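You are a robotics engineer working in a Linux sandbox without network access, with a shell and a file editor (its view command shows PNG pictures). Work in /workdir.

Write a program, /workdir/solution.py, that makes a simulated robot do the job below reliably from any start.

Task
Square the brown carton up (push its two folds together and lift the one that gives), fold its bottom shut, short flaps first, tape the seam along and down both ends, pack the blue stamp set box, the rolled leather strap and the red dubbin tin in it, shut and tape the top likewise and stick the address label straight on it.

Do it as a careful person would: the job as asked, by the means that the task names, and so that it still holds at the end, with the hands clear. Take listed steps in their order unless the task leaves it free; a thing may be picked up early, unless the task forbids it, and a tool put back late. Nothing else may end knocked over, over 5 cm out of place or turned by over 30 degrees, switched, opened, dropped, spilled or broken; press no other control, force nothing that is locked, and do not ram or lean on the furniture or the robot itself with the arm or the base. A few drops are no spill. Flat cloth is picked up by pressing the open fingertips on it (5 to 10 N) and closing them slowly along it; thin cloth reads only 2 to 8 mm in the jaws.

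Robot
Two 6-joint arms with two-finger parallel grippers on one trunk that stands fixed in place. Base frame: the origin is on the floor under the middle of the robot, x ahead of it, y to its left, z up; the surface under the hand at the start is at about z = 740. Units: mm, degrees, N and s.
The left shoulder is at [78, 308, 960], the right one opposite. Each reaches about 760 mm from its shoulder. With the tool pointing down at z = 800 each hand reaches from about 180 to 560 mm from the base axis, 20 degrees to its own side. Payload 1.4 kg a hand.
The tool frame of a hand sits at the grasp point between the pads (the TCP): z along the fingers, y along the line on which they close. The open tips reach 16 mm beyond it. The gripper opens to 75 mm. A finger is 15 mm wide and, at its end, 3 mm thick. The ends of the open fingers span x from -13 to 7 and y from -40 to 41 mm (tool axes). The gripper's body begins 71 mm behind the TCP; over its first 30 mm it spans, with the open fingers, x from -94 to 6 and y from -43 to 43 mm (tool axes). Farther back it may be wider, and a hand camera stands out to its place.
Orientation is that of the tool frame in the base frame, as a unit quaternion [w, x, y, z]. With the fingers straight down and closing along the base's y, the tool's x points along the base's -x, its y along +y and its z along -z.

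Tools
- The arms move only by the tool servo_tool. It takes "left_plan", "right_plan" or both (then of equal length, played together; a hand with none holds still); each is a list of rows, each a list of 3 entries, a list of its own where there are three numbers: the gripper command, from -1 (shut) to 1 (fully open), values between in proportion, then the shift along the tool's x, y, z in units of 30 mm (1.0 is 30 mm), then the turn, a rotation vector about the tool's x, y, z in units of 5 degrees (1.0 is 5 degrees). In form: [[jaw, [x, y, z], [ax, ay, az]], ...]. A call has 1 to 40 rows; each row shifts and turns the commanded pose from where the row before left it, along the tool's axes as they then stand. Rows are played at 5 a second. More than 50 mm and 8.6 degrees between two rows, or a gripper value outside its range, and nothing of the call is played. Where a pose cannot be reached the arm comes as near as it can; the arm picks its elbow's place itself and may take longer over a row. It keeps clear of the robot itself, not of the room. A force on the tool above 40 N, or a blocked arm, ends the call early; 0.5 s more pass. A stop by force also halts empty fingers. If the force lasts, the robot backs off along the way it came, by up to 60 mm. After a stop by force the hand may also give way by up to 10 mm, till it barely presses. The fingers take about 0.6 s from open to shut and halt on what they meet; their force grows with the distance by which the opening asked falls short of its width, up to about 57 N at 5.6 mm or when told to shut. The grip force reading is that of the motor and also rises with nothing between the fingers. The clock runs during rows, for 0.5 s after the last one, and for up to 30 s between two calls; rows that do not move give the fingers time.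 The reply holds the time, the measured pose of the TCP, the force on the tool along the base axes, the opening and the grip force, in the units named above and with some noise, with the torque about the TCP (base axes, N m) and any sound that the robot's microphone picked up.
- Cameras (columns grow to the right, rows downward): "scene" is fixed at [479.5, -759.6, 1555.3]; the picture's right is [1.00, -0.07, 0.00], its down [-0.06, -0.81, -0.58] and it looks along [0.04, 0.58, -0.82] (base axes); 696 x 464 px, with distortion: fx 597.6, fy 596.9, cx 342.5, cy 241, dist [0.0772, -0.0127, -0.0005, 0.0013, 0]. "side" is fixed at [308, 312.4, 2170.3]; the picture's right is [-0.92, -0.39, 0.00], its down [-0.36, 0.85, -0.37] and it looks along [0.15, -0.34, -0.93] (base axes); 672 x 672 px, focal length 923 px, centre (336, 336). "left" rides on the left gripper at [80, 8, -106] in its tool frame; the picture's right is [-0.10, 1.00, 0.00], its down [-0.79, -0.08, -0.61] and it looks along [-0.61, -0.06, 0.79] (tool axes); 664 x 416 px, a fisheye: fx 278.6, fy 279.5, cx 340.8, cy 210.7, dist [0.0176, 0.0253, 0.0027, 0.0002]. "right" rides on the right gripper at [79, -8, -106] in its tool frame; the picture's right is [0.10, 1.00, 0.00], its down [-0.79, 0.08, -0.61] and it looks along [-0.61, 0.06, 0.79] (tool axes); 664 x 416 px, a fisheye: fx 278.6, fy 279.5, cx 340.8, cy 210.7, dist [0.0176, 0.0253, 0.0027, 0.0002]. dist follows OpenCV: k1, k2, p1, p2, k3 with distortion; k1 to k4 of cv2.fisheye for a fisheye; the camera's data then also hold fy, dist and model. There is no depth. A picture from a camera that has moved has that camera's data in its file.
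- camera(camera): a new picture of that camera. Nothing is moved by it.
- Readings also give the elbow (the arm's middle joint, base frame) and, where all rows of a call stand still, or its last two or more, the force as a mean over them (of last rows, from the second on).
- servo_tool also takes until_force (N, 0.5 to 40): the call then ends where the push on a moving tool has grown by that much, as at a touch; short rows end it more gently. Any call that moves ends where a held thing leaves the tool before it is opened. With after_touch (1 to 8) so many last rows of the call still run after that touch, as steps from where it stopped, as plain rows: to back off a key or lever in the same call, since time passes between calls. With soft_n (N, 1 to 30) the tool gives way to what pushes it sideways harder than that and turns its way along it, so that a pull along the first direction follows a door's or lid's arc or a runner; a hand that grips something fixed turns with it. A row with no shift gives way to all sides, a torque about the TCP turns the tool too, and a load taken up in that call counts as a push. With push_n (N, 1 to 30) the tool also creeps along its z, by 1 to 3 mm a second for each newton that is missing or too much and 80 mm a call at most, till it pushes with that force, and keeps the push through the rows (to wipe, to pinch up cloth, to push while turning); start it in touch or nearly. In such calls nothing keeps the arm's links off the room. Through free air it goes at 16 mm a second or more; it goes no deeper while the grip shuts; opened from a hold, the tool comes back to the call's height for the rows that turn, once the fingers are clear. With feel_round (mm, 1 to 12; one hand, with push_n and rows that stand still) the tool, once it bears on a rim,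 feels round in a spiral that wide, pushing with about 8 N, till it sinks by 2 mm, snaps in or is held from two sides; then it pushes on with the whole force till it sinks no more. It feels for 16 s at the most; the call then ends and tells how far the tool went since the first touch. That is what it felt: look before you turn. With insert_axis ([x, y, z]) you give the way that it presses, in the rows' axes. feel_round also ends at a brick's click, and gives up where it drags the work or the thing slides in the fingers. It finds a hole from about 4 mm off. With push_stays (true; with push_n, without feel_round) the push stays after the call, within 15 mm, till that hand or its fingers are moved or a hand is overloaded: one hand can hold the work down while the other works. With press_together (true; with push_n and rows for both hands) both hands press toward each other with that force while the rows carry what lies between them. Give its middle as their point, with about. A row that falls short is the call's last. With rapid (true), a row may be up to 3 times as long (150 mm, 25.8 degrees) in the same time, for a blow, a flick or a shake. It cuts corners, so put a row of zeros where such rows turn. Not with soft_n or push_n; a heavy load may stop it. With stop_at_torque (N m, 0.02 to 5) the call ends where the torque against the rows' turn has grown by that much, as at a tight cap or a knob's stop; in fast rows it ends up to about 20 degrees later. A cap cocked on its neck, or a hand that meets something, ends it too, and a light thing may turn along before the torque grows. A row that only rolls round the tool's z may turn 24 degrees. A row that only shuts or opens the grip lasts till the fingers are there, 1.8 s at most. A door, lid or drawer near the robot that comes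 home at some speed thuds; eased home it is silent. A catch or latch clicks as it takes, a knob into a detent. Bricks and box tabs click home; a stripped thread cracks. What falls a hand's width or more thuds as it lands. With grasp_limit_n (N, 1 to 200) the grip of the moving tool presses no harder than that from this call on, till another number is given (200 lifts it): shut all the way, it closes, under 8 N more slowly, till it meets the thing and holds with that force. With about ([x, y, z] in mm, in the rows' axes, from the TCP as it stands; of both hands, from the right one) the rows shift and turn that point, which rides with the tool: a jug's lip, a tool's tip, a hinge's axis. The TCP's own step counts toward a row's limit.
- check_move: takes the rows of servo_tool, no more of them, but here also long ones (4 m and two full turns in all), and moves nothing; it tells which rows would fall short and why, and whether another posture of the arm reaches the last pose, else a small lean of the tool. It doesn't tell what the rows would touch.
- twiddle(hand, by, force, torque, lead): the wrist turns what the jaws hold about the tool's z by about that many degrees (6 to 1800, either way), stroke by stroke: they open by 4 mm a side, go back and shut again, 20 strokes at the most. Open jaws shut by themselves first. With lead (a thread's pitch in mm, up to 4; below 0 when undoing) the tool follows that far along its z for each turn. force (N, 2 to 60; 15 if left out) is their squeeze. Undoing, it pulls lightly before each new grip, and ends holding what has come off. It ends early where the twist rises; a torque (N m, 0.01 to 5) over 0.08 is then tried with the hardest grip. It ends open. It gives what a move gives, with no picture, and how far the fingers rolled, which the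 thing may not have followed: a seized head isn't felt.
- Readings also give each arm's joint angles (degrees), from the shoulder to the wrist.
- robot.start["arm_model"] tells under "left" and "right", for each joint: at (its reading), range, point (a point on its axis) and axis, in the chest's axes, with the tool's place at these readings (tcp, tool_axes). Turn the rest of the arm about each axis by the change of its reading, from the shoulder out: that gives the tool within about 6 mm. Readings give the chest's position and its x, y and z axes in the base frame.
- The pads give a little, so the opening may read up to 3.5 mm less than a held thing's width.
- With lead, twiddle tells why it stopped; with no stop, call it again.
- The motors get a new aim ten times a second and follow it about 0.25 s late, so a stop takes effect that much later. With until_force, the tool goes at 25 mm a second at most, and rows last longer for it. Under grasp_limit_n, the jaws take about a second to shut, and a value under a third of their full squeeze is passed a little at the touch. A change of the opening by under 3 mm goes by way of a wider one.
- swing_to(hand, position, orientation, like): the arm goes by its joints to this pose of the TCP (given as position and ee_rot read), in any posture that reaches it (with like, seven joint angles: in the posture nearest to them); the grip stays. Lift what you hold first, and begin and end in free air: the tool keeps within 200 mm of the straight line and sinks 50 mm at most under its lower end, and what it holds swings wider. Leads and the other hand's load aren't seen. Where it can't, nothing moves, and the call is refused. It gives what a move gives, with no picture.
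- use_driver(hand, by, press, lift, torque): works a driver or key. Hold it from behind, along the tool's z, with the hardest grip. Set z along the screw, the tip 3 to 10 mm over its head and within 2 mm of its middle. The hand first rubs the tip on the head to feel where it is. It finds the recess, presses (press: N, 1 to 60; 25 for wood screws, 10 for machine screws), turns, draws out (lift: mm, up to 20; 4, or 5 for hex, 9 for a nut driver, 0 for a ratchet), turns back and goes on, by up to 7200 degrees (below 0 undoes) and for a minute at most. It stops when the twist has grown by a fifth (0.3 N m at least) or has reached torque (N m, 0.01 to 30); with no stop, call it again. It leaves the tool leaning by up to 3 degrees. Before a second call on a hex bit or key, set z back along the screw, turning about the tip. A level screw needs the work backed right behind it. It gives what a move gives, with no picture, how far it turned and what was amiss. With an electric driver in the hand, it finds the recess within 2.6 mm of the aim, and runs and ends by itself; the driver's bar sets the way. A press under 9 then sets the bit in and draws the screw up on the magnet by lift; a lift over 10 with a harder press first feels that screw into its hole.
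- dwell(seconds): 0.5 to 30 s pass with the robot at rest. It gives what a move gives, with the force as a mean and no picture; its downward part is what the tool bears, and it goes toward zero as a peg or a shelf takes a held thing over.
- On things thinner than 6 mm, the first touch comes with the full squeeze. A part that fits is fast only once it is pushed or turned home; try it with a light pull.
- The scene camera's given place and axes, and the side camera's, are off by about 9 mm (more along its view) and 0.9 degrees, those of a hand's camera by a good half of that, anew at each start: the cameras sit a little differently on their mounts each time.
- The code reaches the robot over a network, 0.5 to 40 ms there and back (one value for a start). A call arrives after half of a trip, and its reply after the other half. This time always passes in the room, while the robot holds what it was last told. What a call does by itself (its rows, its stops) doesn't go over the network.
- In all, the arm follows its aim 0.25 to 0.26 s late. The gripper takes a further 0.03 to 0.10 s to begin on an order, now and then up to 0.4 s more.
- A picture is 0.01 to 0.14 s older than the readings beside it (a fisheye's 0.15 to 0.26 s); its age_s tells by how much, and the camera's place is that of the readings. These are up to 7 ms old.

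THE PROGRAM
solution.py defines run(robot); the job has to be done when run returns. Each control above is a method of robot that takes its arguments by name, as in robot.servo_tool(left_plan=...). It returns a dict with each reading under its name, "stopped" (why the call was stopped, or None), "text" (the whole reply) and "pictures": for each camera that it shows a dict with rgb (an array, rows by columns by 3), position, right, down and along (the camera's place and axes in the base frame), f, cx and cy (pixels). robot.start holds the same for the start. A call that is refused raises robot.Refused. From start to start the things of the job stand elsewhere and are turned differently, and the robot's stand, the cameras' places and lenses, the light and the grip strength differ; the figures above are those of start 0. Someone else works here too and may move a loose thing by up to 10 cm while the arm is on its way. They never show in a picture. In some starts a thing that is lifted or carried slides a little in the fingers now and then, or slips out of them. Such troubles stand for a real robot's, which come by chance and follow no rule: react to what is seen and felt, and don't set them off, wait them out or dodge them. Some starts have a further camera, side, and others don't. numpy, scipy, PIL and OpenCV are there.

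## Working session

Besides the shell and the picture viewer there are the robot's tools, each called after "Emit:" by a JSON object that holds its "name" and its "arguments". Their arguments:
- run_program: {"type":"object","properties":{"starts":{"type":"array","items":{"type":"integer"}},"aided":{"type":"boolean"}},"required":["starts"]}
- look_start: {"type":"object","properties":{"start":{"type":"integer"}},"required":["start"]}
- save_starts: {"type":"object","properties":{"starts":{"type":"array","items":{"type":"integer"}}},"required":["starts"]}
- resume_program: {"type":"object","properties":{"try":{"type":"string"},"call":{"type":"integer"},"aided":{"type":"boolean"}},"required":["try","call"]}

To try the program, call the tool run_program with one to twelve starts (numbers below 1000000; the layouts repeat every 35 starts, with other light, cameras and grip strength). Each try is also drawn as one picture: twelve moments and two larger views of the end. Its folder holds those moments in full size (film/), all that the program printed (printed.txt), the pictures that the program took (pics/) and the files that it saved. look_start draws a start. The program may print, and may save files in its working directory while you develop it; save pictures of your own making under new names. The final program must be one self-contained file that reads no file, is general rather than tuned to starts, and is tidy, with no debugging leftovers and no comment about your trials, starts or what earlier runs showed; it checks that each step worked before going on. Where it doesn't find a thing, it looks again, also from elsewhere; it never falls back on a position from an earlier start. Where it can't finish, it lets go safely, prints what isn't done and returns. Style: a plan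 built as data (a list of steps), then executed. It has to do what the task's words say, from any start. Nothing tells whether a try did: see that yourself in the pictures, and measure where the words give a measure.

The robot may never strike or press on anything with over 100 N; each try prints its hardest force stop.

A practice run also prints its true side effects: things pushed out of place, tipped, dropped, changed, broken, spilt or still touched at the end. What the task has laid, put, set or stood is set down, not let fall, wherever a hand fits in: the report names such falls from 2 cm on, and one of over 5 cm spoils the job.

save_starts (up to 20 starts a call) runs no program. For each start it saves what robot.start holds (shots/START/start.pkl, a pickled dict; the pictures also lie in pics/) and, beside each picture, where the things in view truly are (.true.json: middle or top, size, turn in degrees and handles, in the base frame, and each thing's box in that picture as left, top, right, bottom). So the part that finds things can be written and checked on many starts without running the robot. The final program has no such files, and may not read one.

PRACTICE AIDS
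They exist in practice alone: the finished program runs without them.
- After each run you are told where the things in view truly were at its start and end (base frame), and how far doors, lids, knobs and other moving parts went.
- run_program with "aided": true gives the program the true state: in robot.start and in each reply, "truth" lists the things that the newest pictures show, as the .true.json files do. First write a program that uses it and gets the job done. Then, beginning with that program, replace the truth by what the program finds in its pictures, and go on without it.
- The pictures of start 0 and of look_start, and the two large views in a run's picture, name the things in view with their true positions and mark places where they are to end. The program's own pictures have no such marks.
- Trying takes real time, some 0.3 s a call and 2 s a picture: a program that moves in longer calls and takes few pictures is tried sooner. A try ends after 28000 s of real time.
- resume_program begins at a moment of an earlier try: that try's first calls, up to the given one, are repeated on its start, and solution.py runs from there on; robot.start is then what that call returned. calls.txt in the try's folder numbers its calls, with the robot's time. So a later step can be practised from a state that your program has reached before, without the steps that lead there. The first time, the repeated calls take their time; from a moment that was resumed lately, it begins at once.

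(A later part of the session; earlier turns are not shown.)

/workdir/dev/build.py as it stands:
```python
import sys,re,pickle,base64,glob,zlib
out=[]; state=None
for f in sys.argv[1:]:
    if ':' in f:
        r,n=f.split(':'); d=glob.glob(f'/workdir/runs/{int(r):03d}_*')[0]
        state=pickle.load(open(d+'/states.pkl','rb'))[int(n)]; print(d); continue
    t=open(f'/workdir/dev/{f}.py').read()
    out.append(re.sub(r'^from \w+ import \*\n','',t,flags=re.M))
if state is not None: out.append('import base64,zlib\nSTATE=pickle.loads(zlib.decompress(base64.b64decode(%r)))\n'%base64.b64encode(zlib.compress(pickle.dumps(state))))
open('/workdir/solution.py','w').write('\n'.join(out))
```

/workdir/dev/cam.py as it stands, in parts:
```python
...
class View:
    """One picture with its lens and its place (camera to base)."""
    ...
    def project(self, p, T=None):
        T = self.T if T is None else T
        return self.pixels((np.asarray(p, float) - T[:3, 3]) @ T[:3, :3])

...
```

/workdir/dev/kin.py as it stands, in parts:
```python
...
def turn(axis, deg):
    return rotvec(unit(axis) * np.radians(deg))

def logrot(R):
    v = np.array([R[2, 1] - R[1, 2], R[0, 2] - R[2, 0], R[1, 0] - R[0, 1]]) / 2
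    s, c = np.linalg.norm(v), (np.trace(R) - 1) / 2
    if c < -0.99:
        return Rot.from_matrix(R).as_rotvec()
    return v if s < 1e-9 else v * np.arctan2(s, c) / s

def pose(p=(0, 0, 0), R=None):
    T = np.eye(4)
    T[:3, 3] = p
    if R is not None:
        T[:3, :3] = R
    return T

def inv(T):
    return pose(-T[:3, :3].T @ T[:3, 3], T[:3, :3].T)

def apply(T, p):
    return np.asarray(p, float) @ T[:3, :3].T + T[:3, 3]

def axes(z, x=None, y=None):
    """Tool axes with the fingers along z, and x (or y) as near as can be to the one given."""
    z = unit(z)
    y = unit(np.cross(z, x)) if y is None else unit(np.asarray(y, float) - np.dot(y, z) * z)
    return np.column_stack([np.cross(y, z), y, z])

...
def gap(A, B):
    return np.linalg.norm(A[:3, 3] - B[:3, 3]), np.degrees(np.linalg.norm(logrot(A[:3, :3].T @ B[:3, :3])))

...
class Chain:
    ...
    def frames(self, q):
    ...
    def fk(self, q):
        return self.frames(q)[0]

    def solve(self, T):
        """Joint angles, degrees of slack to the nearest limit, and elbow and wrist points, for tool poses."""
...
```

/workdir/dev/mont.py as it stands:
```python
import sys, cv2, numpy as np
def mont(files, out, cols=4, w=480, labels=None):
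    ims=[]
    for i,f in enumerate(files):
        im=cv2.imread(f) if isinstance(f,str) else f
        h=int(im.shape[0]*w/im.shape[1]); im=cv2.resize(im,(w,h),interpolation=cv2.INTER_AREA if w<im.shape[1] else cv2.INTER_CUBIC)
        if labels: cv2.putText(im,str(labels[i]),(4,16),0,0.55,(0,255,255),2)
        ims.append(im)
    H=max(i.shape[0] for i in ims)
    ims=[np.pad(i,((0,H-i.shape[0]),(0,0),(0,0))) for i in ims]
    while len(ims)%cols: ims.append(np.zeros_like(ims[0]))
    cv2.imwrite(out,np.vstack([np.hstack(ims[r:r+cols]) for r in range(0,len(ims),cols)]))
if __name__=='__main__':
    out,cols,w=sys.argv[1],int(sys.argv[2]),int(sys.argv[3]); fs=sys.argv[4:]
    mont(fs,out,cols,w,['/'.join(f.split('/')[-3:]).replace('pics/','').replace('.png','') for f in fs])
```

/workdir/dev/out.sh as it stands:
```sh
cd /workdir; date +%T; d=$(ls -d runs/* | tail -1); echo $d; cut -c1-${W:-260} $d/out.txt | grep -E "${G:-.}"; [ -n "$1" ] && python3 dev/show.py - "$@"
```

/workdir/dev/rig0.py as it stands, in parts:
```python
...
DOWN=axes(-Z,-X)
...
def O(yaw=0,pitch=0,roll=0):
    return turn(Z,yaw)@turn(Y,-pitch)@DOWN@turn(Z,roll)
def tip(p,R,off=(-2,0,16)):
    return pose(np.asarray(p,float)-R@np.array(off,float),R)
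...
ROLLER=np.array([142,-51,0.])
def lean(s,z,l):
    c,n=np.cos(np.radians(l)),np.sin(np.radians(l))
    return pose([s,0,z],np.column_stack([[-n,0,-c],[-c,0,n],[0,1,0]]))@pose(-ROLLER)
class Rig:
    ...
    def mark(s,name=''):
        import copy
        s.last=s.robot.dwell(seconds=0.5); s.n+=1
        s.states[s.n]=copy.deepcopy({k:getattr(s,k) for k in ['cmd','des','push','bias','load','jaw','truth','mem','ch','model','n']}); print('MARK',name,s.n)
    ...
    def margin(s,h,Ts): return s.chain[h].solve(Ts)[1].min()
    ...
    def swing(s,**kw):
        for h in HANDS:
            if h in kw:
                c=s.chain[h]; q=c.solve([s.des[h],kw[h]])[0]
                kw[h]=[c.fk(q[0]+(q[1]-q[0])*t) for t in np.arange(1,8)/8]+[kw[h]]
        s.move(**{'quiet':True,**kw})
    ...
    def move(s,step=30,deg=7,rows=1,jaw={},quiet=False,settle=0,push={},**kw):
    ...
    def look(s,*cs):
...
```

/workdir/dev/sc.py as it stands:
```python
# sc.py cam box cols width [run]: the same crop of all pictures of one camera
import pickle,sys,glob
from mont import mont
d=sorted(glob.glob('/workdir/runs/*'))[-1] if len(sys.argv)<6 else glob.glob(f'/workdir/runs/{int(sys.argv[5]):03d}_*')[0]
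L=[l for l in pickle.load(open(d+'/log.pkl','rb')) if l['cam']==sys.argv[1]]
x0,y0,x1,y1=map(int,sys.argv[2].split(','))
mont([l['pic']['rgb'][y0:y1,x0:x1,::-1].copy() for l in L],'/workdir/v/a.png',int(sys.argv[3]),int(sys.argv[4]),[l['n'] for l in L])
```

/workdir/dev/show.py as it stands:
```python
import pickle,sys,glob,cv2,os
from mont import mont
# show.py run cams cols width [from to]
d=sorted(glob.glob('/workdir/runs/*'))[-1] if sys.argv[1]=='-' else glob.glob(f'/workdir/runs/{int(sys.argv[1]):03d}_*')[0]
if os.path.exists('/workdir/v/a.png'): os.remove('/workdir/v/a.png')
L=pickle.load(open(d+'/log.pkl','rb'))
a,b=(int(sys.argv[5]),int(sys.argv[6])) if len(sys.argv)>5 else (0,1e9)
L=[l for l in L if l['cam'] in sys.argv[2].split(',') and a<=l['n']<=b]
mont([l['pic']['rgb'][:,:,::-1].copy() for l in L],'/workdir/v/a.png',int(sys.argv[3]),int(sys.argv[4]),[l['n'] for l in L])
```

```bash
cd /workdir && cat > dev/geo.py <<'E'
import pickle,itertools
from kin import *
from rig0 import O,tip,lean,DOWN,ROLLER,up
d=pickle.load(open('/workdir/shots/1/start.pkl','rb'))
CH={h:Chain(d['arm_model'][h],pose(d['chest position'],np.array(d['chest axes']).T)) for h in('left','right')}
def hand_balls(w=75):
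    b=[]
    for k in(1,-1):
        b+=[(-2,k*(w/2+2),10,6),(-5,k*(w/2+3),-10,9),(-12,k*(w/2+3),-35,14),(-15,k*w/2,-60,18),(-50,k*w/2,-60,18)]
        b+=[(x,k*23,-86,22) for x in(-14,-44,-74)]
    return np.array(b+[(-44,0,-125,32),(-44,0,-166,42),(80,0,-106,24),(40,0,-112,10)],float)
GUN=np.array([(x,-15,0,17) for x in(-140,-115,-90,-65,-40)]+[(32+a,4+b,0,38) for a,b in((22,0),(-22,0),(0,22),(0,-22))]+[(105,-30,-15,18),(140,-48,15,15),(140,-48,-15,15)],float)
def balls(h,T,w=75):
    T=np.asarray(T); q,s,J=CH[h].solve(T); b=hand_balls(w)
    P=np.einsum('...ij,kj->...ki',T[...,:3,:3],b[:,:3])+T[...,None,:3,3]
    t=np.linspace(0,1,6)[:,None]
    A=J[...,None,0,:]*(1-t)+J[...,None,1,:]*t
    return np.concatenate([P,A],-2),np.r_[b[:,3],[40,32,30,30,32,40]],s,q
def place(T,b): return np.einsum('...ij,kj->...ki',T[...,:3,:3],b[:,:3])+T[...,None,:3,3],b[:,3]
def apart(a,b): return (np.linalg.norm(a[0][...,:,None,:]-b[0][...,None,:,:],axis=-1)-a[1][:,None]-b[1]).min((-1,-2))
def offbox(a,T,lo,hi):
    p=apply(inv(T),a[0]); e=np.maximum(np.array(lo)-p,p-np.array(hi))
    return (np.linalg.norm(np.maximum(e,0),axis=-1)+np.minimum(e.max(-1),0)-a[1])
def room(a): return np.minimum(offbox(a,np.eye(4),[-300,-400,800],[160,400,853]).min(-1),(a[0][...,2]-740-a[1]).min(-1))
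E
cat > dev/s1.py <<'E'
from geo import *
for t in (0,25):
  F=pose([-38,-15,0],turn(Y,-t)@DOWN@turn(Z,180)); print('tilt',t,F[:3,2])
  for x,y in ((400,-225),(440,-225),(480,-225),(470,-170),(520,-170),(430,-120)):
    o=[]
    for psi in (0,10,20,30,40,50):
      res=[]
      for top in (929,845):
        B=pose([x,y,top],turn(Z,psi)); W=B@pose([0,-124,0],turn(Z,90))
        Gs=np.array([W@lean(*p) for p in [(-30,-55,-10),(-12,12,-10),(120,12,10),(250,12,40),(260,0,48),(260,-55,48),(295,-45,10)]])
        R=balls('right',Gs@F,22); rs=min(R[2].min(),room(R).min()); G=place(Gs,GUN)
        C=[(s,a,p,r) for s in (40,100) for a in range(-170,-20,10) for p in (30,45,60) for r in (0,)]
        L=balls('left',np.array([B@tip([62,s,0],O(a,p,r)) for s,a,p,r in C]),0)
        cl=np.min([np.minimum(apart(L,(R[0][i],R[1])),apart(L,(G[0][i],G[1]))+15) for i in range(2,7)],0)
        sc=np.minimum(L[2]*2,cl-15); k=sc.argmax(); res.append('%3d/%3d'%(rs,sc[k]))
      o.append(' '.join(res))
    print(x,y,' | '.join(o))
E
python3 dev/s1.py
```

```text
tilt 0 [ 0.  0. -1.]
400 -225  23/-32  13/-27 |  29/-13  12/-20 |  26/  8   5/ 14 |  20/ 28  -1/ 35 |   9/ 37  -8/ 46 |   2/ 47 -20/ 50
440 -225  29/-38  15/-31 |  34/-22  14/-17 |  30/  2   7/  1 |  22/ 27   0/ 27 |  11/ 34  -7/ 37 |   3/ 46 -16/ 46
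480 -225  33/-38  17/-40 |  35/-29  17/-30 |  32/ -3  10/ -3 |  26/ 19   2/ 19 |  15/ 28  -4/ 34 |   6/ 37 -12/ 37
470 -170  28/-42  15/-40 |  35/-31  18/-29 |  34/-13  15/-12 |  31/ 13   8/ 19 |  23/ 34   1/ 37 |  12/ 46  -6/ 46
520 -170  33/-48  18/-48 |  41/-38  22/-29 |  36/-19  19/-15 |  32/  6  11/  6 |  28/ 27   4/ 28 |  17/ 34  -2/ 37
430 -120  20/-44   8/-28 |  28/-27  14/-16 |  35/-24  18/  1 |  33/  5  13/ 27 |  29/ 34   5/ 41 |  19/ 50  -1/ 50
tilt 25 [ 0.4  0.  -0.9]
400 -225  16/-45  16/-44 |  18/-25  18/-22 |  22/  8  22/ 14 |  25/ 28  25/ 35 |  25/ 37  22/ 46 |  -1/ 47  10/ 50
440 -225  18/-47  18/-51 |  22/-33  22/-33 |  26/  2  26/  1 |  31/ 27  31/ 27 |   8/ 34  22/ 37 | -20/ 46  10/ 46
480 -225  19/-46  21/-46 |  25/-39  25/-42 |  31/ -3  31/ -3 |  18/ 19  36/ 19 |  -9/ 28  21/ 34 | -39/ 37  -9/ 37
470 -170 -12/-43  10/-48 |  22/-43  22/-39 |  27/-17  27/-13 |  33/ 13  33/ 19 |  10/ 34  35/ 37 | -18/ 46  12/ 46
520 -170 -22/-43   0/-42 |  18/-47  26/-43 |  32/-25  32/-28 |  13/  6  39/  6 | -15/ 27  14/ 28 | -45/ 34 -17/ 37
430 -120 -42/-43 -20/-46 |   0/-44  18/-36 |  21/-30  21/  1 |  26/  5  26/ 27 |  32/ 34  32/ 41 |  12/ 50  31/ 50
```

```bash
cd /workdir && cat > dev/s2.py <<'E'
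from geo import *
S={'left':1,'right':-1}
PH=range(-30,121,15); print(list(PH))
for x,y,psi in ((480,-225,30),(480,-225,15),(480,-225,0),(450,-210,0),(450,-210,-15)):
  for h in S:
   for k in (1,-1):
    o=[]
    for ph in PH:
      bs=np.arange(0,71,5); sc=[]
      for zc in (828,895):
        B=pose([x,y,zc],turn(Z,psi))
        T=np.array([B@tip([0,S[h]*124,0],turn(Y,-ph)@axes([0,-S[h]*np.cos(np.radians(b)),-np.sin(np.radians(b))],y=k*X)) for b in bs])
        L=balls(h,T,60); c=offbox(L,B,[-140,-124,-140],[140,124,140]); c[:,[0,1,8,9]]=99
        sc.append(np.minimum(np.minimum(L[2],c.min(-1)+8),room(L)))
      sc=np.min(sc,0); o.append('%3d@%2d'%(sc.max(),bs[sc.argmax()]))
    if max(int(a[:3]) for a in o)>5: print(x,y,psi,h[0],'%2d'%k,' '.join(o))
E
python3 dev/s2.py
```

```text
[-30, -15, 0, 15, 30, 45, 60, 75, 90, 105, 120]
480 -225 30 l  1  35@25  35@25  35@25  35@25  35@25  31@30  28@30  16@40   3@35  -9@ 0 -10@ 0
480 -225 30 l -1 -32@ 0 -47@ 0 -49@70 -42@30 -29@20 -15@15   0@15   9@40  -2@50  -2@ 0  -1@ 0
480 -225 15 l  1  35@25  35@25  35@25  35@25  35@25  31@30  24@35  15@40   1@45  -4@ 0  -4@ 0
480 -225 15 l -1 -29@60 -27@70 -28@70 -25@50 -18@35  -7@30   3@25  10@45   7@ 0   8@ 0   8@ 0
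480 -225 15 r  1 -61@70 -33@70 -17@70 -12@55   0@50  12@45  12@45   8@45   0@50 -38@70 -64@40
480 -225 0 l  1  22@20  30@25  35@25  35@25  35@25  35@25  27@30  15@40   7@ 0   6@ 0   0@ 5
480 -225 0 l -1 -12@50 -10@50  -9@55  -7@50  -3@45   3@40  10@35  18@20  23@ 0  23@ 0  23@ 0
480 -225 0 r  1 -35@70 -21@70  -1@50  12@45  23@40  24@40  17@40  12@45   0@35 -43@55 -68@40
450 -210 0 l  1  25@30  31@30  35@25  35@25  35@25  34@25  24@35   9@40   0@ 0   0@ 0  -1@ 0
450 -210 0 l -1  -9@50 -11@50  -9@60  -7@50  -3@45   2@40  10@35  14@ 5  15@ 0  16@ 0  16@ 0
450 -210 0 r  1 -36@30 -11@50   3@45  14@40  24@40  24@40  17@40  12@45  -4@35 -51@55 -72@50
450 -210 -15 l  1   7@10  13@15  22@25  31@30  32@25  35@25  34@25  19@10  12@ 5   8@ 0   2@ 5
450 -210 -15 l -1   0@20   5@25  11@45  11@45  13@40  16@40  19@35  23@35  22@15  16@10  11@ 5
450 -210 -15 r  1  -7@35   8@45  23@40  32@35  27@35  24@40  22@40  14@40 -14@25 -56@40 -73@45
450 -210 -15 r -1 -14@45   4@45  15@40  14@40  13@40  13@40  15@40   8@30 -14@20 -70@40 -80@45
```

```bash
cd /workdir
cat > dev/e19.py <<'E'
from rig0 import *
def exp(g):
    Q=dict(quiet=True)
    def see(*c):
        g.look(*c); t=g.seen.get('address label'); print('   label',t and {k:v for k,v in t.items() if k not in('name','box')})
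    g.move(right=pose([-30,-450,30])@g.des['right'],**Q)
    Lb=pose([480,192,815],turn(Z,1)); H=lambda x,z,p=70:Lb@tip([x,0,z],O(0,p,90))
    g.swing(left=H(-20,80),jaw={'left':0})
    g.move(left=H(-15,0),settle=2); see('left','scene')
    g.move(left=H(17,-3),settle=1,step=5); see('left','scene'); g.mark('at')
    g.move(jaw={'left':-1},rows=4); see('left','scene')
    g.move(left=H(17,15),step=4); see('left','scene')
    g.move(left=H(17,60),step=5); see('left','scene')
    g.move(left=H(0,180),step=10); see('left','scene'); g.mark('held')
    B=pose([419,-182,929],turn(Z,-5)); K=lambda s,z,p=65:B@tip([-45,s,z],O(-90,p,90))
    print([int(g.margin('left',[B@tip([-45,45,10],O(a,65,r))])) for a in(-90,-75,-60) for r in(90,-90)])
E
python3 dev/build.py kin cam rig0 e19 28:280 && python3 dev/dry.py 1 v | tail -3
```

```text
/workdir/runs/028_start1
MARK held 311
[0, 37, 13, 48, 23, 37]
```

Emit:
{"name": "resume_program", "arguments": {"try": "028_start1", "call": 280, "aided": true}}

```text
start 1: the program ran to its end; ended at 509 s after 31 calls; force stops 0; side effects: prize tape gun is still touched; picture: runs/029_start1/film.png
truly, at the start (base frame, mm): brown carton middle [424.0, -41.0, 742.0], turned -84.0 degrees; blue stamp set box middle [429.0, 225.0, 762.0], turned -90.0 degrees; brown carton inside top [380.0, -46.0, 828.0], turned -84.0 degrees; rolled leather strap middle [341.0, 268.0, 760.0], turned -90.0 degrees; red dubbin tin middle [341.0, 182.0, 764.0], turned -90.0 degrees; address label middle [537.0, 193.0, 815.0], turned -89.0 degrees; brown carton left bottom flap middle [331.0, -15.0, 749.0], turned to 0.0 degrees (shut 90.0, open 0.0); brown carton front bottom flap middle [331.0, -51.0, 742.0], turned to 0.0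 degrees (shut 90.0, open 0.0); brown carton back bottom flap middle [348.0, -220.0, 752.0], turned to 0.0 degrees (shut 90.0, open 0.0); brown carton left wall middle [421.0, -7.0, 749.0], turned to 2.0 degrees (shut 90.0, open 0.0); brown carton right bottom flap middle [355.0, -254.0, 745.0], turned to -0.0 degrees (shut 90.0, open 0.0); brown carton back wall middle [441.0, -211.0, 752.0], turned to 178.0 degrees (shut 90.0, open 0.0); brown carton right wall middle [445.0, -246.0, 745.0], turned to 2.0 degrees (shut 90.0, open 0.0); brown carton left top flap middle [510.0, 2.0, 749.0], turned to 0.0 degrees (shut 90.0, open 0.0); brown carton front top flap middle [518.0, -32.0, 742.0], turned to 0.0 degrees (shut 90.0, open 0.0); brown carton back top flap middle [535.0, -201.0, 752.0], turned to 0.0 degrees (shut 90.0, open 0.0)
truly, at the end (base frame, mm): brown carton middle [332.0, -175.0, 876.0], turned -95.0 degrees; blue stamp set box middle [429.0, 225.0, 762.0], turned -90.0 degrees; brown carton inside top [419.0, -182.0, 921.0], turned -95.0 degrees; rolled leather strap middle [341.0, 268.0, 760.0], turned -90.0 degrees; red dubbin tin middle [341.0, 182.0, 764.0], turned -90.0 degrees; address label middle [540.0, 195.0, 815.0], turned -90.0 degrees; red tape gun middle [408.0, -434.0, 1170.0], turned -93.0 degrees; label feeder middle [566.0, 195.0, 777.0], turned -90.0 degrees; prize tray middle [383.0, 225.0, 746.0], turned -90.0 degrees; brown carton left wall middle [429.0, -61.0, 876.0], turned to 90.1 degrees (shut 90.0, open 0.0); brown carton left bottom flap middle [426.0, -103.0, 917.0], turned to 97.6 degrees (shut 90.0, open 0.0); brown carton right bottom flap middle [412.0, -261.0, 918.0], turned to 96.8 degrees (shut 90.0, open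 0.0); brown carton left top flap middle [429.0, -61.0, 787.0], turned to -0.0 degrees (shut 90.0, open 0.0); brown carton right wall middle [408.0, -303.0, 876.0], turned to 90.1 degrees (shut 90.0, open 0.0); brown carton back bottom flap middle [462.0, -186.0, 927.0], turned to 90.6 degrees (shut 90.0, open 0.0); brown carton front bottom flap middle [375.0, -178.0, 927.0], turned to 90.6 degrees (shut 90.0, open 0.0)
truly, parts that move: brown carton left bottom flap turns from 90 (shut) to 0 (open) degrees: 0 at the start, 0 to 99.9 on the way, 97.6 at the end; brown carton front bottom flap turns from 90 (shut) to 0 (open) degrees: 0 at the start, 0 to 90.7 on the way, 90.6 at the end; brown carton back bottom flap turns from 90 (shut) to 0 (open) degrees: 0 at the start, 0 to 90.7 on the way, 90.6 at the end; brown carton left wall turns from 90 (shut) to 0 (open) degrees: 2 at the start, 2 to 90.1 on the way, 90.1 at the end; brown carton right bottom flap turns from 90 (shut) to 0 (open) degrees: -0 at the start, -0 to 97.5 on the way, 96.8 at the end; brown carton back wall turns from 90 (shut) to 0 (open) degrees: 178 at the start, 89.9 to 178 on the way, 89.9 at the end; brown carton right wall turns from 90 (shut) to 0 (open) degrees: 2 at the start, 2 to 90.1 on the way, 90.1 at the end; brown carton left top flap turns from 90 (shut) to 0 (open) degrees: 0 at the start, 0 to 0 on the way, -0 at the end
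```

```bash
cd /workdir && sh dev/out.sh left 3 420; cp v/a.png v/b.png; python3 dev/sc.py scene 220,20,440,220 6 210;  python3 -c "
import cv2; cv2.imwrite('v/a.png',cv2.vconcat([cv2.imread('v/b.png'),cv2.imread('v/a.png')]))"
```

```text
18:06:45
runs/029_start1
285 l 451,193,823 e 1,0,3 0,-1,0 F 0,0,2 w 38
  LOOK 288 ton 332,-175,876 y-95 t90 babf=90 fbf=90 lbf=97 ltf=0 lw=90 rbf=96 rw=90 gun 407,-434,1170 y-93 t90
   label {'centre': [537.0, 193.0, 815.0], 'size': [76.0, 114.0, 0.0], 'yaw': -89.0, 'tilt': 0, 'foot_top_z': [814.0, 816.0]}
290 l 481,195,824 e -1,1,6 0,-1,1 F -33,-4,16 w 37
  LOOK 293 gun 406,-434,1170 y-93 t90
   label {'centre': [538.0, 194.0, 816.0], 'size': [76.0, 114.0, 0.0], 'yaw': -89.0, 'tilt': 0, 'foot_top_z': [814.0, 818.0]}
MARK at 294
295 l 476,197,808 e -6,3,-9 2,2,0 F -19,-3,5 w 0
  LOOK 298 gun 407,-434,1170 y-93 t90
   label {'centre': [540.0, 195.0, 818.0], 'size': [76.0, 114.0, 0.0], 'yaw': -90.0, 'tilt': 0, 'foot_top_z': [814.0, 822.0]}
299 l 484,194,832 e 2,-1,-3 0,0,0 F 0,0,-2 w 0
  LOOK 302 
   label {'centre': [544.0, 195.0, 827.0], 'size': [76.0, 114.0, 0.0], 'yaw': -90.0, 'tilt': 37, 'foot_top_z': [815.0, 839.0]}
303 l 483,193,880 e 1,-1,0 0,0,0 F 1,0,-1 w 0
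  LOOK 306 gun 408,-434,1170 y-93 t90
   label {'centre': [540.0, 195.0, 815.0], 'size': [76.0, 114.0, 0.0], 'yaw': -90.0, 'tilt': 0, 'foot_top_z': [815.0, 816.0]}
307 l 466,192,1002 e 1,-2,1 0,0,-1 F 0,0,-2 w 0
  LOOK 310 
   label {'centre': [540.0, 195.0, 815.0], 'size': [76.0, 114.0, 0.0], 'yaw': -90.0, 'tilt': 0, 'foot_top_z': [815.0, 816.0]}
MARK held 311
[0, 37, 13, 48, 23, 37]
```

View /workdir/v/a.png

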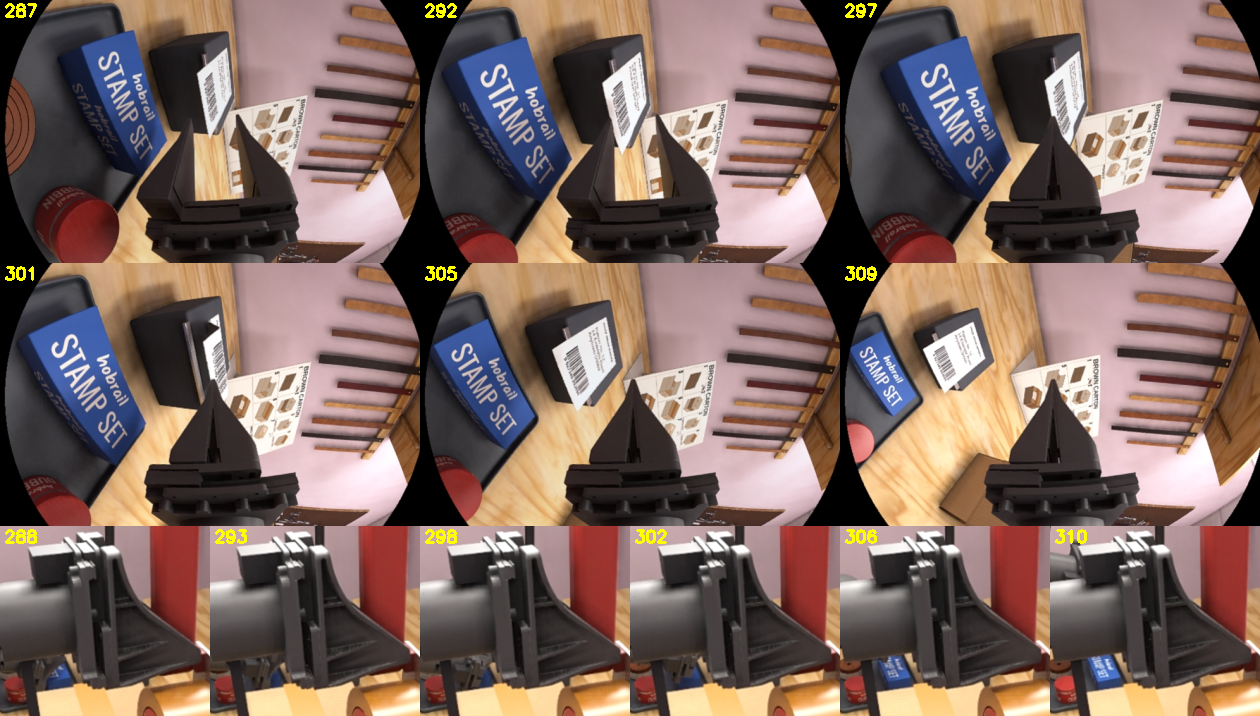

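```bash
cd /workdir && cat > dev/t1.py <<'E'
import pickle,cv2
from cam import *
from mont import mont
L={l['n']:l for l in pickle.load(open('runs/029_start1/log.pkl','rb'))}
ims=[]
for n in (287,292,297,301):
    l=L[n]; v=View(l['pic']); im=cv2.resize(v.rgb[:,:,::-1],None,fx=3,fy=3,interpolation=cv2.INTER_CUBIC)
    for t in l['truth']:
        if t['name'] in('address label','label feeder','blue stamp set box') and n<295:
            G=pose(t['centre'],turn(Z,t['yaw'])); s=np.array(t['size'])/2
            if n==287: print(t)
            P=apply(G,np.array([[1,1,1],[1,-1,1],[-1,-1,1],[-1,1,1]])*s)
            for u in v.project(P)[0]: cv2.circle(im,tuple((u*3+1).astype(int)),4,(0,255,0),-1)
    ims.append(im[100:900,600:1350])
mont(ims,'v/a.png',4,340)
E
python3 dev/t1.py; cat dev/grain.py dev/a1.py
```

```text
{'name': 'blue stamp set box', 'centre': [429.0, 225.0, 762.0], 'size': [110.0, 50.0, 36.0], 'yaw': -90.0, 'tilt': 0, 'foot_top_z': [744.0, 780.0]}
{'name': 'address label', 'centre': [537.0, 193.0, 815.0], 'size': [76.0, 114.0, 0.0], 'yaw': -89.0, 'tilt': 0, 'foot_top_z': [814.0, 816.0]}
{'name': 'label feeder', 'centre': [563.0, 194.0, 777.0], 'size': [120.0, 118.0, 75.0], 'yaw': -89.0, 'tilt': 0, 'foot_top_z': [740.0, 815.0]}
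from cam import *
TABLE = 740.0
CELL = 1.5
GRID = np.stack(np.meshgrid(np.arange(150, 1000, CELL), np.arange(-850, 550, CELL), [TABLE], indexing='ij'), -1)[:, :, 0].astype(np.float32)

def blur(a, s):
    return cv2.GaussianBlur(a, (0, 0), s)

def wood_like(rgb):
    c = blur(rgb.astype(np.float32), 1.0)
    r, g, b = c[..., 0], c[..., 1], c[..., 2]
    return (r > 80) & (g > 0.5 * r) & (b < 0.93 * g) & (g < 1.05 * r) & (b < 0.86 * r)

def grain(view, level=TABLE):
    """The picture laid on the table's plane and band-passed, and where it shows something like wood."""
    G = GRID.copy(); G[..., 2] = level
    img = np.dstack([np.log(view.rgb[..., 1:].astype(np.float32).sum(2) + 20), cv2.erode(wood_like(view.rgb).astype(np.float32), np.ones((5, 5)))])
    flat, ok = view.sample(G, img)
    d = G - view.T[:3, 3].astype(np.float32)
    foot = (d * d).sum(-1) / np.abs(d[..., 2]) / view.f[0]
    m = (ok & (flat[..., 1] > 0.99) & (foot < 4.5)).astype(np.float32)
    a = flat[..., 0] * m
    band = blur(a, 1.0) / (blur(m, 1.0) + 1e-4) - blur(a, 5) / (blur(m, 5) + 1e-4)
    return np.tanh(band * m / 0.06), m

def match(A, B, reach, half=16, stride=20, least=0.6):
    """Places of patches in A, their places in B, and how well each direction is fixed."""
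    (a, ma), (b, mb) = A, B
    k = 2 * half + 1
    both = cv2.blur(ma * mb, (k, k))
    e = half + reach
    out = []
    for i, j in np.argwhere(both[e:-e:stride, e:-e:stride] > 0.9) * stride + e:
        c = cv2.matchTemplate(b[i - e:i + e + 1, j - e:j + e + 1], a[i - half:i + half + 1, j - half:j + half + 1], cv2.TM_CCOEFF_NORMED)
        u, v = np.unravel_index(c.argmax(), c.shape)
        if c[u, v] < least or min(u, v) == 0 or max(u, v) == 2 * reach:
            continue
        n = c[u - 1:u + 2, v - 1:v + 2].astype(float)
        g = np.array([n[2, 1] - n[0, 1], n[1, 2] - n[1, 0]]) / 2
        xy = (n[2, 2] + n[0, 0] - n[0, 2] - n[2, 0]) / 4
        H = -np.array([[n[2, 1] + n[0, 1] - 2 * n[1, 1], xy], [xy, n[1, 2] + n[1, 0] - 2 * n[1, 1]]])
        w, V = np.linalg.eigh(H)
        if w[0] < 1e-3:
            continue
        s = np.clip(np.linalg.solve(H, g), -1, 1) + (u - reach, v - reach)
        W = (V * np.sqrt(w / (1.05 - n[1, 1]))).T * 4 / CELL
        out.append(np.r_[GRID[i, j, :2], GRID[i, j, :2] + s * CELL, W.ravel()])
    return np.array(out).reshape(-1, 8)

def slide(w):
    """How a point on the table moves when its ray w is shifted."""
    P = np.tile(np.diag([1.0, 1, 0]), (len(w), 1, 1))
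    P[:, :2, 2] = -w[:, :2] / w[:, 2:]
    return P

def spin(w):
    return np.stack([np.cross(e, w) for e in np.eye(3)], -1)

def tie(m, Ta, Tb):
    """Matches as rays of camera a, and weights that turn camera b's unit rays into residuals."""
    wa, wb = (np.c_[p, np.full(len(p), TABLE)] - T[:3, 3] for p, T in ((m[:, :2], Ta), (m[:, 2:4], Tb)))
    return wa @ Ta[:3, :3], m[:, 4:].reshape(-1, 2, 2) @ slide(wb)[:, :2] @ Tb[:3, :3] * np.linalg.norm(wb, axis=1)[:, None, None]

def misfit(rays, W, Ta, Tb):
    w = rays @ Ta[:3, :3].T
    w *= (TABLE - Ta[2, 3]) / w[:, 2:]
    d = Ta[:3, 3] + w - Tb[:3, 3]
    A = W @ Tb[:3, :3].T / np.linalg.norm(d, axis=1)[:, None, None]
    r = (A @ d[..., None])
    A = A - r * (d / (d * d).sum(1, keepdims=True))[:, None]
    P = slide(w)
    return r[..., 0], np.concatenate([A @ P, A @ P @ spin(w), -A, -A @ spin(d)], -1)
import pickle,sys,time,json,glob
from grain import *
np.set_printoptions(precision=2,suppress=True,linewidth=200)
L=pickle.load(open(sys.argv[1]+'/log.pkl','rb'))
st=int(sys.argv[1].split('start')[-1])%35
TR={}
for f in glob.glob(f'shots/{st}/pics/*.true.json'):
    for t in json.load(open(f))['things']: TR[t['name']]=t
c=TR['brown carton']; C=pose(c['centre'],turn(Z,c['yaw']))
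q=apply(inv(C),GRID); free=~((np.abs(q[...,0]-85)<215)&(np.abs(q[...,1])<146))
L=[l for i,l in enumerate(L) if (l['cam'] in('left','right') and l['n']<int(sys.argv[2])) or i<2]
V=[View(l['pic'],l['cam']) for l in L]
def gr(v):
    a,m=grain(v); return a*free,m*free
def hit(T,r):
    d=r@T[:3,:3].T; s=(TABLE-T[2,3])/d[:,2]; w=d*s[:,None]
    P=np.zeros((len(r),2,3)); P[:,0,0]=P[:,1,1]=1; P[:,:,2]=-d[:,:2]/d[:,2:]
    Jr=np.stack([np.cross(e,w) for e in np.eye(3)],-1)
    return (T[:3,3]+w)[:,:2],np.concatenate([P,P@Jr],-1)
def solve(M,scales):
    n=len(V)
    for sc in scales:
        H=np.zeros((6*n,6*n)); g=np.zeros(6*n); R=[]
        for i,j,ra,W in M:
            r,J=misfit(ra,W,V[i].T,V[j].T)
            e=np.linalg.norm(r,axis=1); w=1/(1+(e/sc)**2); R.append(e)
            J=(J*w[:,None,None]).reshape(-1,12); r=(r*w[:,None]).ravel()
            ix=np.r_[6*i:6*i+6,6*j:6*j+6]; H[np.ix_(ix,ix)]+=J.T@J; g[ix]+=J.T@r
        for i,v in enumerate(V):
            s=np.array([8,8,8,.01,.01,.01]) if i<2 else np.array([20,20,20,.1,.1,.1])
            r=np.r_[v.T[:3,3]-v.given[:3,3],logrot(v.T[:3,:3]@v.given[:3,:3].T)]
            H[6*i:6*i+6,6*i:6*i+6]+=np.diag(1/s**2); g[6*i:6*i+6]+=r/s**2
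        d=-np.linalg.solve(H,g).reshape(n,6)
        for v,x in zip(V,d): v.T=pose(v.T[:3,3]+x[:3],rotvec(x[3:])@v.T[:3,:3])
    R=np.concatenate(R); print(len(R),np.percentile(R,[25,50,75,90]))
def pairs(P,reach,**kw):
    G=[gr(v) for v in V]; M=[]
    for i,j in P:
        m=match(G[i],G[j],reach,**kw)
        if len(m)<3: continue
        ray=lambda v,p:(np.c_[p,np.full(len(p),TABLE)]-v.T[:3,3])@v.T[:3,:3]
        M.append((i,j,*tie(m,V[i].T,V[j].T)))
    return M
n=len(V)
star=[(i,1) for i in range(n) if i!=1]
solve(pairs(star,36,least=0.5,stride=12),[200,100,50,30,20,10,10,5,5])
solve(pairs(star,16,stride=12),[50,30,20,10,10,5,5,3])
al=[(i,j) for i in range(n) for j in range(i)]
solve(pairs(al,6),[10,5,3,3,2,2])
M=pairs(al,3); solve(M,[3,2,2,1,1,1])
cnt=np.zeros(n,int)
for i,j,a,W in M: cnt[[i,j]]+=len(a)
out=[]
for l,v,c in zip(L,V,cnt):
    s=''
    if v.fish:
        h=l['cam']; w,x,y,z=l['read'][h+'_ee_rot']; T=pose(l['read'][h+'_position'],Rot.from_quat([x,y,z,w]).as_matrix())
        E=v.T@inv(v.given)@T; q=np.array(l['read'][h+'_joint angles'])[JOINTS]
        s=f'tcp {E[:3,3]-T[:3,3]} tool {(inv(T)@E)[:3,3]} {np.degrees(logrot((inv(T)@E)[:3,:3]))} q {q.round()}'
        out.append(dict(h=h,T=T,E=E,q=q,c=c,n=l['n'],read=l['read']))
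    print(l['n'],l['cam'][0],c,v.T[:3,3]-v.given[:3,3],np.degrees(logrot(v.T[:3,:3]@v.given[:3,:3].T)),s)
pickle.dump(out,open(sys.argv[1]+'/ba.pkl','wb'))
pickle.dump([(l['n'],v) for l,v in zip(L,V)],open(sys.argv[1]+'/views.pkl','wb'))
```

View /workdir/v/a.png

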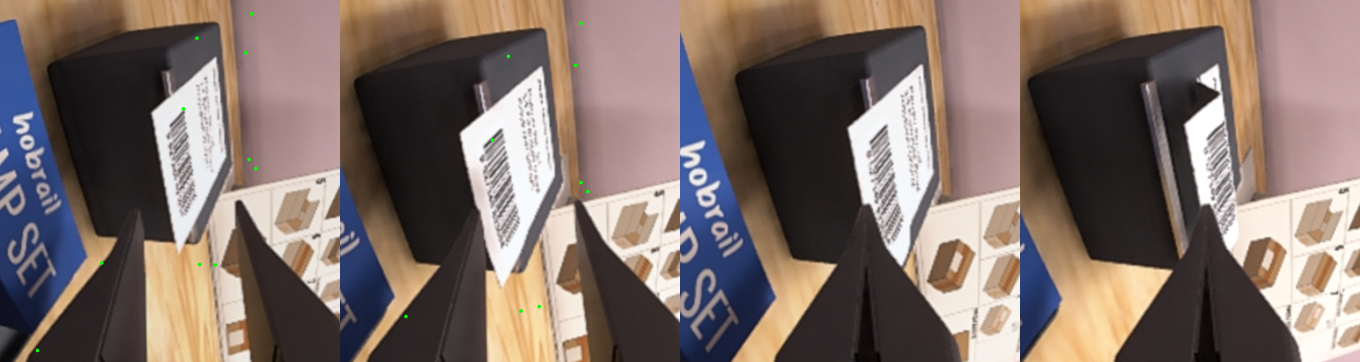

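```bash
cd /workdir
cat dev/a2.py | head -60; ls runs/006_start6; cat dev/e1.py
```

```text
import pickle,json,glob
from cam import *
from mont import mont
ims=[]
for s,c in [(11,'scene'),(19,'scene'),(3,'side'),(14,'scene')]:
    d=pickle.load(open(f'shots/{s}/start.pkl','rb')); v=View(d['pictures'][c]); im=(255*(v.rgb[:,:,::-1]/255.)**0.6).astype(np.uint8).copy()
    for z in (893,853):
        P=np.array([[x,y,z] for x,y in [(160,-400),(160,400),(-80,400),(-80,-400),(160,-400)]],float)
        P=np.concatenate([np.linspace(a,b,60) for a,b in zip(P,P[1:])]); uv,ok=v.project(P)
        for p in uv[ok]: cv2.circle(im,tuple(p.round().astype(int)),1,(0,255,0),-1)
    ims.append(im)
mont(ims,'v/a.png',4,450)
for s in range(35):
    d=pickle.load(open(f'shots/{s}/start.pkl','rb')); v=View(d['pictures']['side'])
    G=np.stack(np.meshgrid(np.arange(1000,150,-4.),np.arange(450,-800,-4.),[760],indexing='ij'),-1)[:,:,0]
    im,ok=v.sample(G); im=im[:,:,::-1].copy()
    for x in range(200,1000,200): cv2.line(im,(0,(1000-x)//4),(400,(1000-x)//4),(255,255,0),1)
    for y in (300,0,-300,-600): cv2.line(im,((450-y)//4,0),((450-y)//4,400),(255,255,0),1)
    ims.append(im)
mont(ims[4:],'v/b.png',6,313,range(35))
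ba.pkl
calls.txt
film
film.png
log.pkl
pics
printed.txt
solution.py
views.pkl
from rig0 import *
def O(yaw=0,pitch=0,roll=0):
    return turn(Z,yaw)@turn(Y,-pitch)@DOWN@turn(Z,roll)
def run(robot):
    g=Rig(robot)
    g.move(left=pose([200,450,980],O(30)),right=pose([200,-450,980],O(-30)),quiet=True)
    for c in ['scene','side','left','right']: g.look(c)
    for p,o in [([300,-300,980],(0,0,0)),([400,-400,900],(0,0,0)),([300,-400,900],(0,0,0)),([400,-400,900],(0,0,0)),([500,-400,880],(0,0,0)),([400,-400,900],(0,0,0)),
                ([400,-200,900],(0,0,0)),([400,-400,900],(0,0,0)),([400,-550,900],(0,0,0)),([400,-400,900],(0,0,0)),([400,-400,900],(0,0,80)),([400,-400,900],(0,0,0)),([400,-400,900],(0,0,-80)),([400,-400,900],(0,0,0)),
                ([450,-400,900],(0,30,0)),([600,-300,900],(0,30,0)),([680,-300,900],(0,55,0)),([450,-400,950],(30,40,0)),([350,-450,900],(0,-15,0)),([500,-250,880],(70,35,0)),([500,-250,880],(70,35,90)),([400,-500,880],(-90,40,-90)),([400,-500,880],(-90,40,0)),([300,-400,980],(0,0,0))]:
        g.move(right=pose(p,O(*o)),quiet=True)
        g.look('right')
    g.move(right=pose([200,-450,980],O(-30)))
    for p,o in [([300,200,980],(0,0,0)),([400,100,900],(0,0,0)),([550,0,900],(-40,20,0)),([550,-100,900],(-50,40,0)),([550,-100,900],(-50,40,-60)),([550,-100,900],(-50,40,60)),([600,0,920],(0,40,0)),([600,200,920],(0,30,0)),([400,300,920],(0,10,0))]:
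        g.move(left=pose(p,O(*o)),quiet=True)
        g.look('left')
    g.move(right=pose([330,-440,790],O(0,0,0)),jaw={'right':-1})
    for z in [765,760,755,750,745,740,735,730,730,740,750,760]:
        g.move(right=pose([330,-440,z],O(0,0,0)),step=5)
        if z in(760,730,745): g.look('right')
    g.move(right=pose([330,-440,790],O(0,0,0)))
    g.move(right=pose([330,-440,720],O(0,0,0)),until_force=5,step=5)
    print(g.last['text'])
    g.move(right=g.cmd['right'],rows=3)
    g.move(right=pose([330,-440,790],O(0,0,0)))
    g.save()
```

```bash
cd /workdir && cat > dev/f1.py <<'E'
import pickle,sys
from kin import *
np.set_printoptions(precision=2,suppress=True,linewidth=200)
D=pickle.load(open('runs/006_start6/ba.pkl','rb')); d=pickle.load(open('shots/6/start.pkl','rb'))
h='right'; C=Chain(d['arm_model'][h],pose(d['chest position'],np.array(d['chest axes']).T))
D=[x for x in D if x['h']==h and x['c']>60]
def cols(x,kinds):
    T,p,a=C.frames(x['q']); o=T[:3,3]; tw=lambda p,a:np.r_[np.cross(a,o-p),a]
    J=np.array([tw(p[j],a[j]) for j in range(6)]).T*np.pi/180; R=T[:3,:3]; out=[]
    pts=[(p[1]+p[2])/2,(p[2]+p[3])/2,p[4],apply(T,[-44,0,-110])]; m=[14,10,5,9]; own=[1,2,3,5]
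    tau=np.array([sum(np.cross(P-p[j],-Z*w)@a[j] for P,w,k in zip(pts,m,own) if k>=j) for j in range(6)])/1000
    out+=[np.r_[R[:,i],0,0,0]*4 for i in range(3)]+[tw(apply(T,[80,0,-106]),R[:,i])*.01 for i in range(3)]
    if 'o' in kinds: out+=list(J.T*1.5)
    if 'c' in kinds: out+=list((J*tau*[0,.3,.3,1,1,1]).T)
    if 'b' in kinds: out+=list((J*np.tanh(tau/.1)*.5).T)
    if 'g' in kinds: out+=list((J*(x['q']-C.NEUTRAL)*.02).T)
    if 's' in kinds: out+=list((J*np.sin(np.radians(x['q']))).T)+list((J*np.cos(np.radians(x['q']))).T)
    if 'B' in kinds: out+=[np.r_[e*4,0,0,0] for e in np.eye(3)]+[tw(p[0],e)*.007 for e in np.eye(3)]
    return np.array(out).T
w=np.r_[1,1,1,300,300,300]
y=np.array([np.r_[x['E'][:3,3]-x['T'][:3,3],logrot(x['E'][:3,:3]@x['T'][:3,:3].T)]*w for x in D])
print(len(D),np.sqrt((y**2).mean(0)), np.mean([gap(C.fk(x['q']),x['T']) for x in D],0))
for k in ('','o','oB','oBc','oBb','oBg','oBs','oBcb','oBcg','oBcs'):
    A=np.array([cols(x,k)*w[:,None] for x in D]); n=A.shape[2]
    fit=lambda A,y:np.linalg.solve(A.reshape(-1,n).T@A.reshape(-1,n)+.5*np.eye(n),A.reshape(-1,n).T@y.ravel())
    r=np.array([y[i]-A[i]@fit(np.delete(A,i,0),np.delete(y,i,0)) for i in range(len(D))]); p=fit(A,y)
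    print(k,np.sqrt(((y-A@p)**2).mean(0)),np.sqrt((r**2).mean(0)))
    if k in('oB','oBc','oBg'): print('   ',p)
E
python3 dev/f1.py
```

```text
30 [2.75 3.09 1.38 4.65 1.41 2.77] [0.45 0.1 ]
 [1.12 1.23 0.93 1.31 1.46 0.89] [1.16 1.27 0.96 1.35 1.51 0.92]
o [1.03 0.89 0.72 0.86 1.08 0.8 ] [1.14 0.98 0.78 0.95 1.14 0.82]
oB [0.62 0.62 0.79 0.66 1.03 0.8 ] [0.72 0.69 0.86 0.74 1.11 0.83]
    [-0.16 -1.08 -0.58  0.51 -0.03  0.2   0.09  0.05 -0.06 -0.    0.28 -0.35  0.18  0.66 -0.81 -0.48 -0.51  0.02]
oBc [0.48 0.61 0.64 0.31 0.57 0.76] [0.59 0.68 0.72 0.37 0.69 0.81]
    [-0.16 -1.07 -0.01  0.4  -0.08  0.19  0.07 -0.14 -0.28 -0.23  0.41 -0.38  0.    0.05  0.42  0.35  1.13  0.    0.22  0.79  0.01 -0.03 -0.29  0.02]
oBb [0.59 0.65 0.78 0.47 0.87 0.76] [1.34 0.92 0.95 0.86 1.79 0.8 ]
oBg [0.67 0.64 0.71 0.42 0.68 0.58] [0.8  0.72 0.8  0.49 0.79 0.62]
    [-0.12 -1.09 -0.18  0.45 -0.08  0.19  0.09 -0.04 -0.02  0.31  0.35 -0.39  0.03 -0.18 -0.33 -0.35 -0.43 -0.19  0.26  0.74 -0.56 -0.2  -0.29  0.02]
oBs [0.64 0.62 0.71 0.41 0.67 0.59] [0.76 0.71 0.86 0.5  0.86 0.63]
oBcb [0.42 0.61 0.63 0.32 0.52 0.77] [0.56 0.68 0.72 0.37 0.66 0.81]
oBcg [0.45 0.6  0.65 0.3  0.54 0.59] [0.55 0.67 0.73 0.35 0.65 0.62]
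oBcs [0.42 0.59 0.65 0.3  0.48 0.59] [0.53 0.66 0.76 0.37 0.63 0.65]
```

```bash
cd /workdir && cat > dev/e20.py <<'E'
from rig0 import *
SURVEY=[(((330,250,960),(0,0,0)),((330,-330,960),(0,0,0))),
 (((380,200,900),(0,0,45)),((400,-300,900),(0,0,-45))),
 (((380,220,900),(0,0,-50)),((400,-300,900),(0,0,60))),
 (((420,300,920),(35,25,0)),((420,-130,930),(35,10,0))),
 (((470,250,930),(0,25,0)),((470,-230,1000),(60,35,0))),
 (((400,80,930),(-30,10,0)),((480,-420,920),(-10,25,0))),
 (((480,-70,950),(-45,35,0)),((330,-520,950),(-20,0,0))),
 (((450,-30,920),(-90,30,0)),((380,-500,920),(-75,30,0)))]
EXTRA=[(((440,-150,990),(-60,45,0)),((380,-560,880),(-10,0,0))),
 (((500,-80,960),(-60,45,-60)),((400,-480,850),(0,0,100))),
 (((420,-100,850),(-60,55,45)),((400,-480,850),(0,0,-100))),
 (((420,150,870),(0,0,90)),((480,-225,870),(30,0,-90))),
 (((480,150,880),(0,65,90)),((500,-250,900),(30,45,-90))),
 (((400,150,880),(0,20,0)),((480,-225,1000),(30,70,0)))]
def exp(g):
    for i,(l,r) in enumerate(SURVEY+EXTRA):
        g.swing(left=pose(l[0],O(*l[1])),right=pose(r[0],O(*r[1])))
        g.look('left','right',*(['scene'] if i in(0,4,7) else []),*(['side'] if i==0 and 'side' in g.robot.start['pictures'] else []))
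    g.mark()
E
python3 dev/build.py kin cam rig0 e20 && python3 dev/dry.py 1; python3 - <<'E'
import pickle,glob,json,numpy as np
np.set_printoptions(precision=1,suppress=True)
A=[];zs=set();n=0
for s in glob.glob('/workdir/shots/*'):
    d=pickle.load(open(s+'/start.pkl','rb')); A.append(d['left_position']+d['right_position']+d['chest position']); n+='side' in d['pictures']
    for f in glob.glob(s+'/pics/*.true.json'):
        for t in json.load(open(f))['things']:
            if 'foot_top_z' in t: zs.add((t['name'],*t['foot_top_z'],*t['size']))
print(np.min(A,0),np.max(A,0),len(A),n); print(sorted(zs))
E
```

```text
 23 
  LOOK 27 
  LOOK 31 
  LOOK 36 
  LOOK 40 
  LOOK 44 
Traceback
    g.swing(left=pose(l[0],O(*l[1])),right=pose(r[0],O(*r[1])))
    s.move(**{'quiet':True,**kw})
    if e>1.5 or (qc<r[:,0]).any() or (qc>r[:,1]).any(): raise RuntimeError(f'{h} out of reach {T[:3,3]} {qc} {e}')
RuntimeError: right out of reach [ 400. -480.  850.] [ -22.3   25.1  104.2   50.7   90.  -122.3] 6.3395037433398755


[ 228.8   30.1  978.9  250.1 -284.4  984.1   -0.3   -0.2  959.7] [ 351.1  493.6 1024.9  355.8  -40.3 1031.9    0.2    0.3  960.3] 53 53
[('address label', 814.0, 816.0, 76.0, 114.0, 0.0), ('blue stamp set box', 744.0, 780.0, 110.0, 50.0, 36.0), ('brown carton', 740.0, 743.0, 240.0, 101.0, 4.0), ('label feeder', 740.0, 815.0, 120.0, 118.0, 75.0), ('prize tray', 740.0, 753.0, 170.0, 180.0, 13.0), ('red dubbin tin', 744.0, 784.0, 51.0, 51.0, 40.0), ('red tape gun', 740.0, 798.0, 307.0, 125.0, 58.0), ('rolled leather strap', 744.0, 776.0, 52.0, 52.0, 32.0)]
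```

```bash
cd /workdir && sed -i 's/(0,0,-100)/(0,0,-80)/' dev/e20.py && python3 dev/build.py kin cam rig0 e20 && python3 dev/dry.py 1
```

```text
dry ok
```

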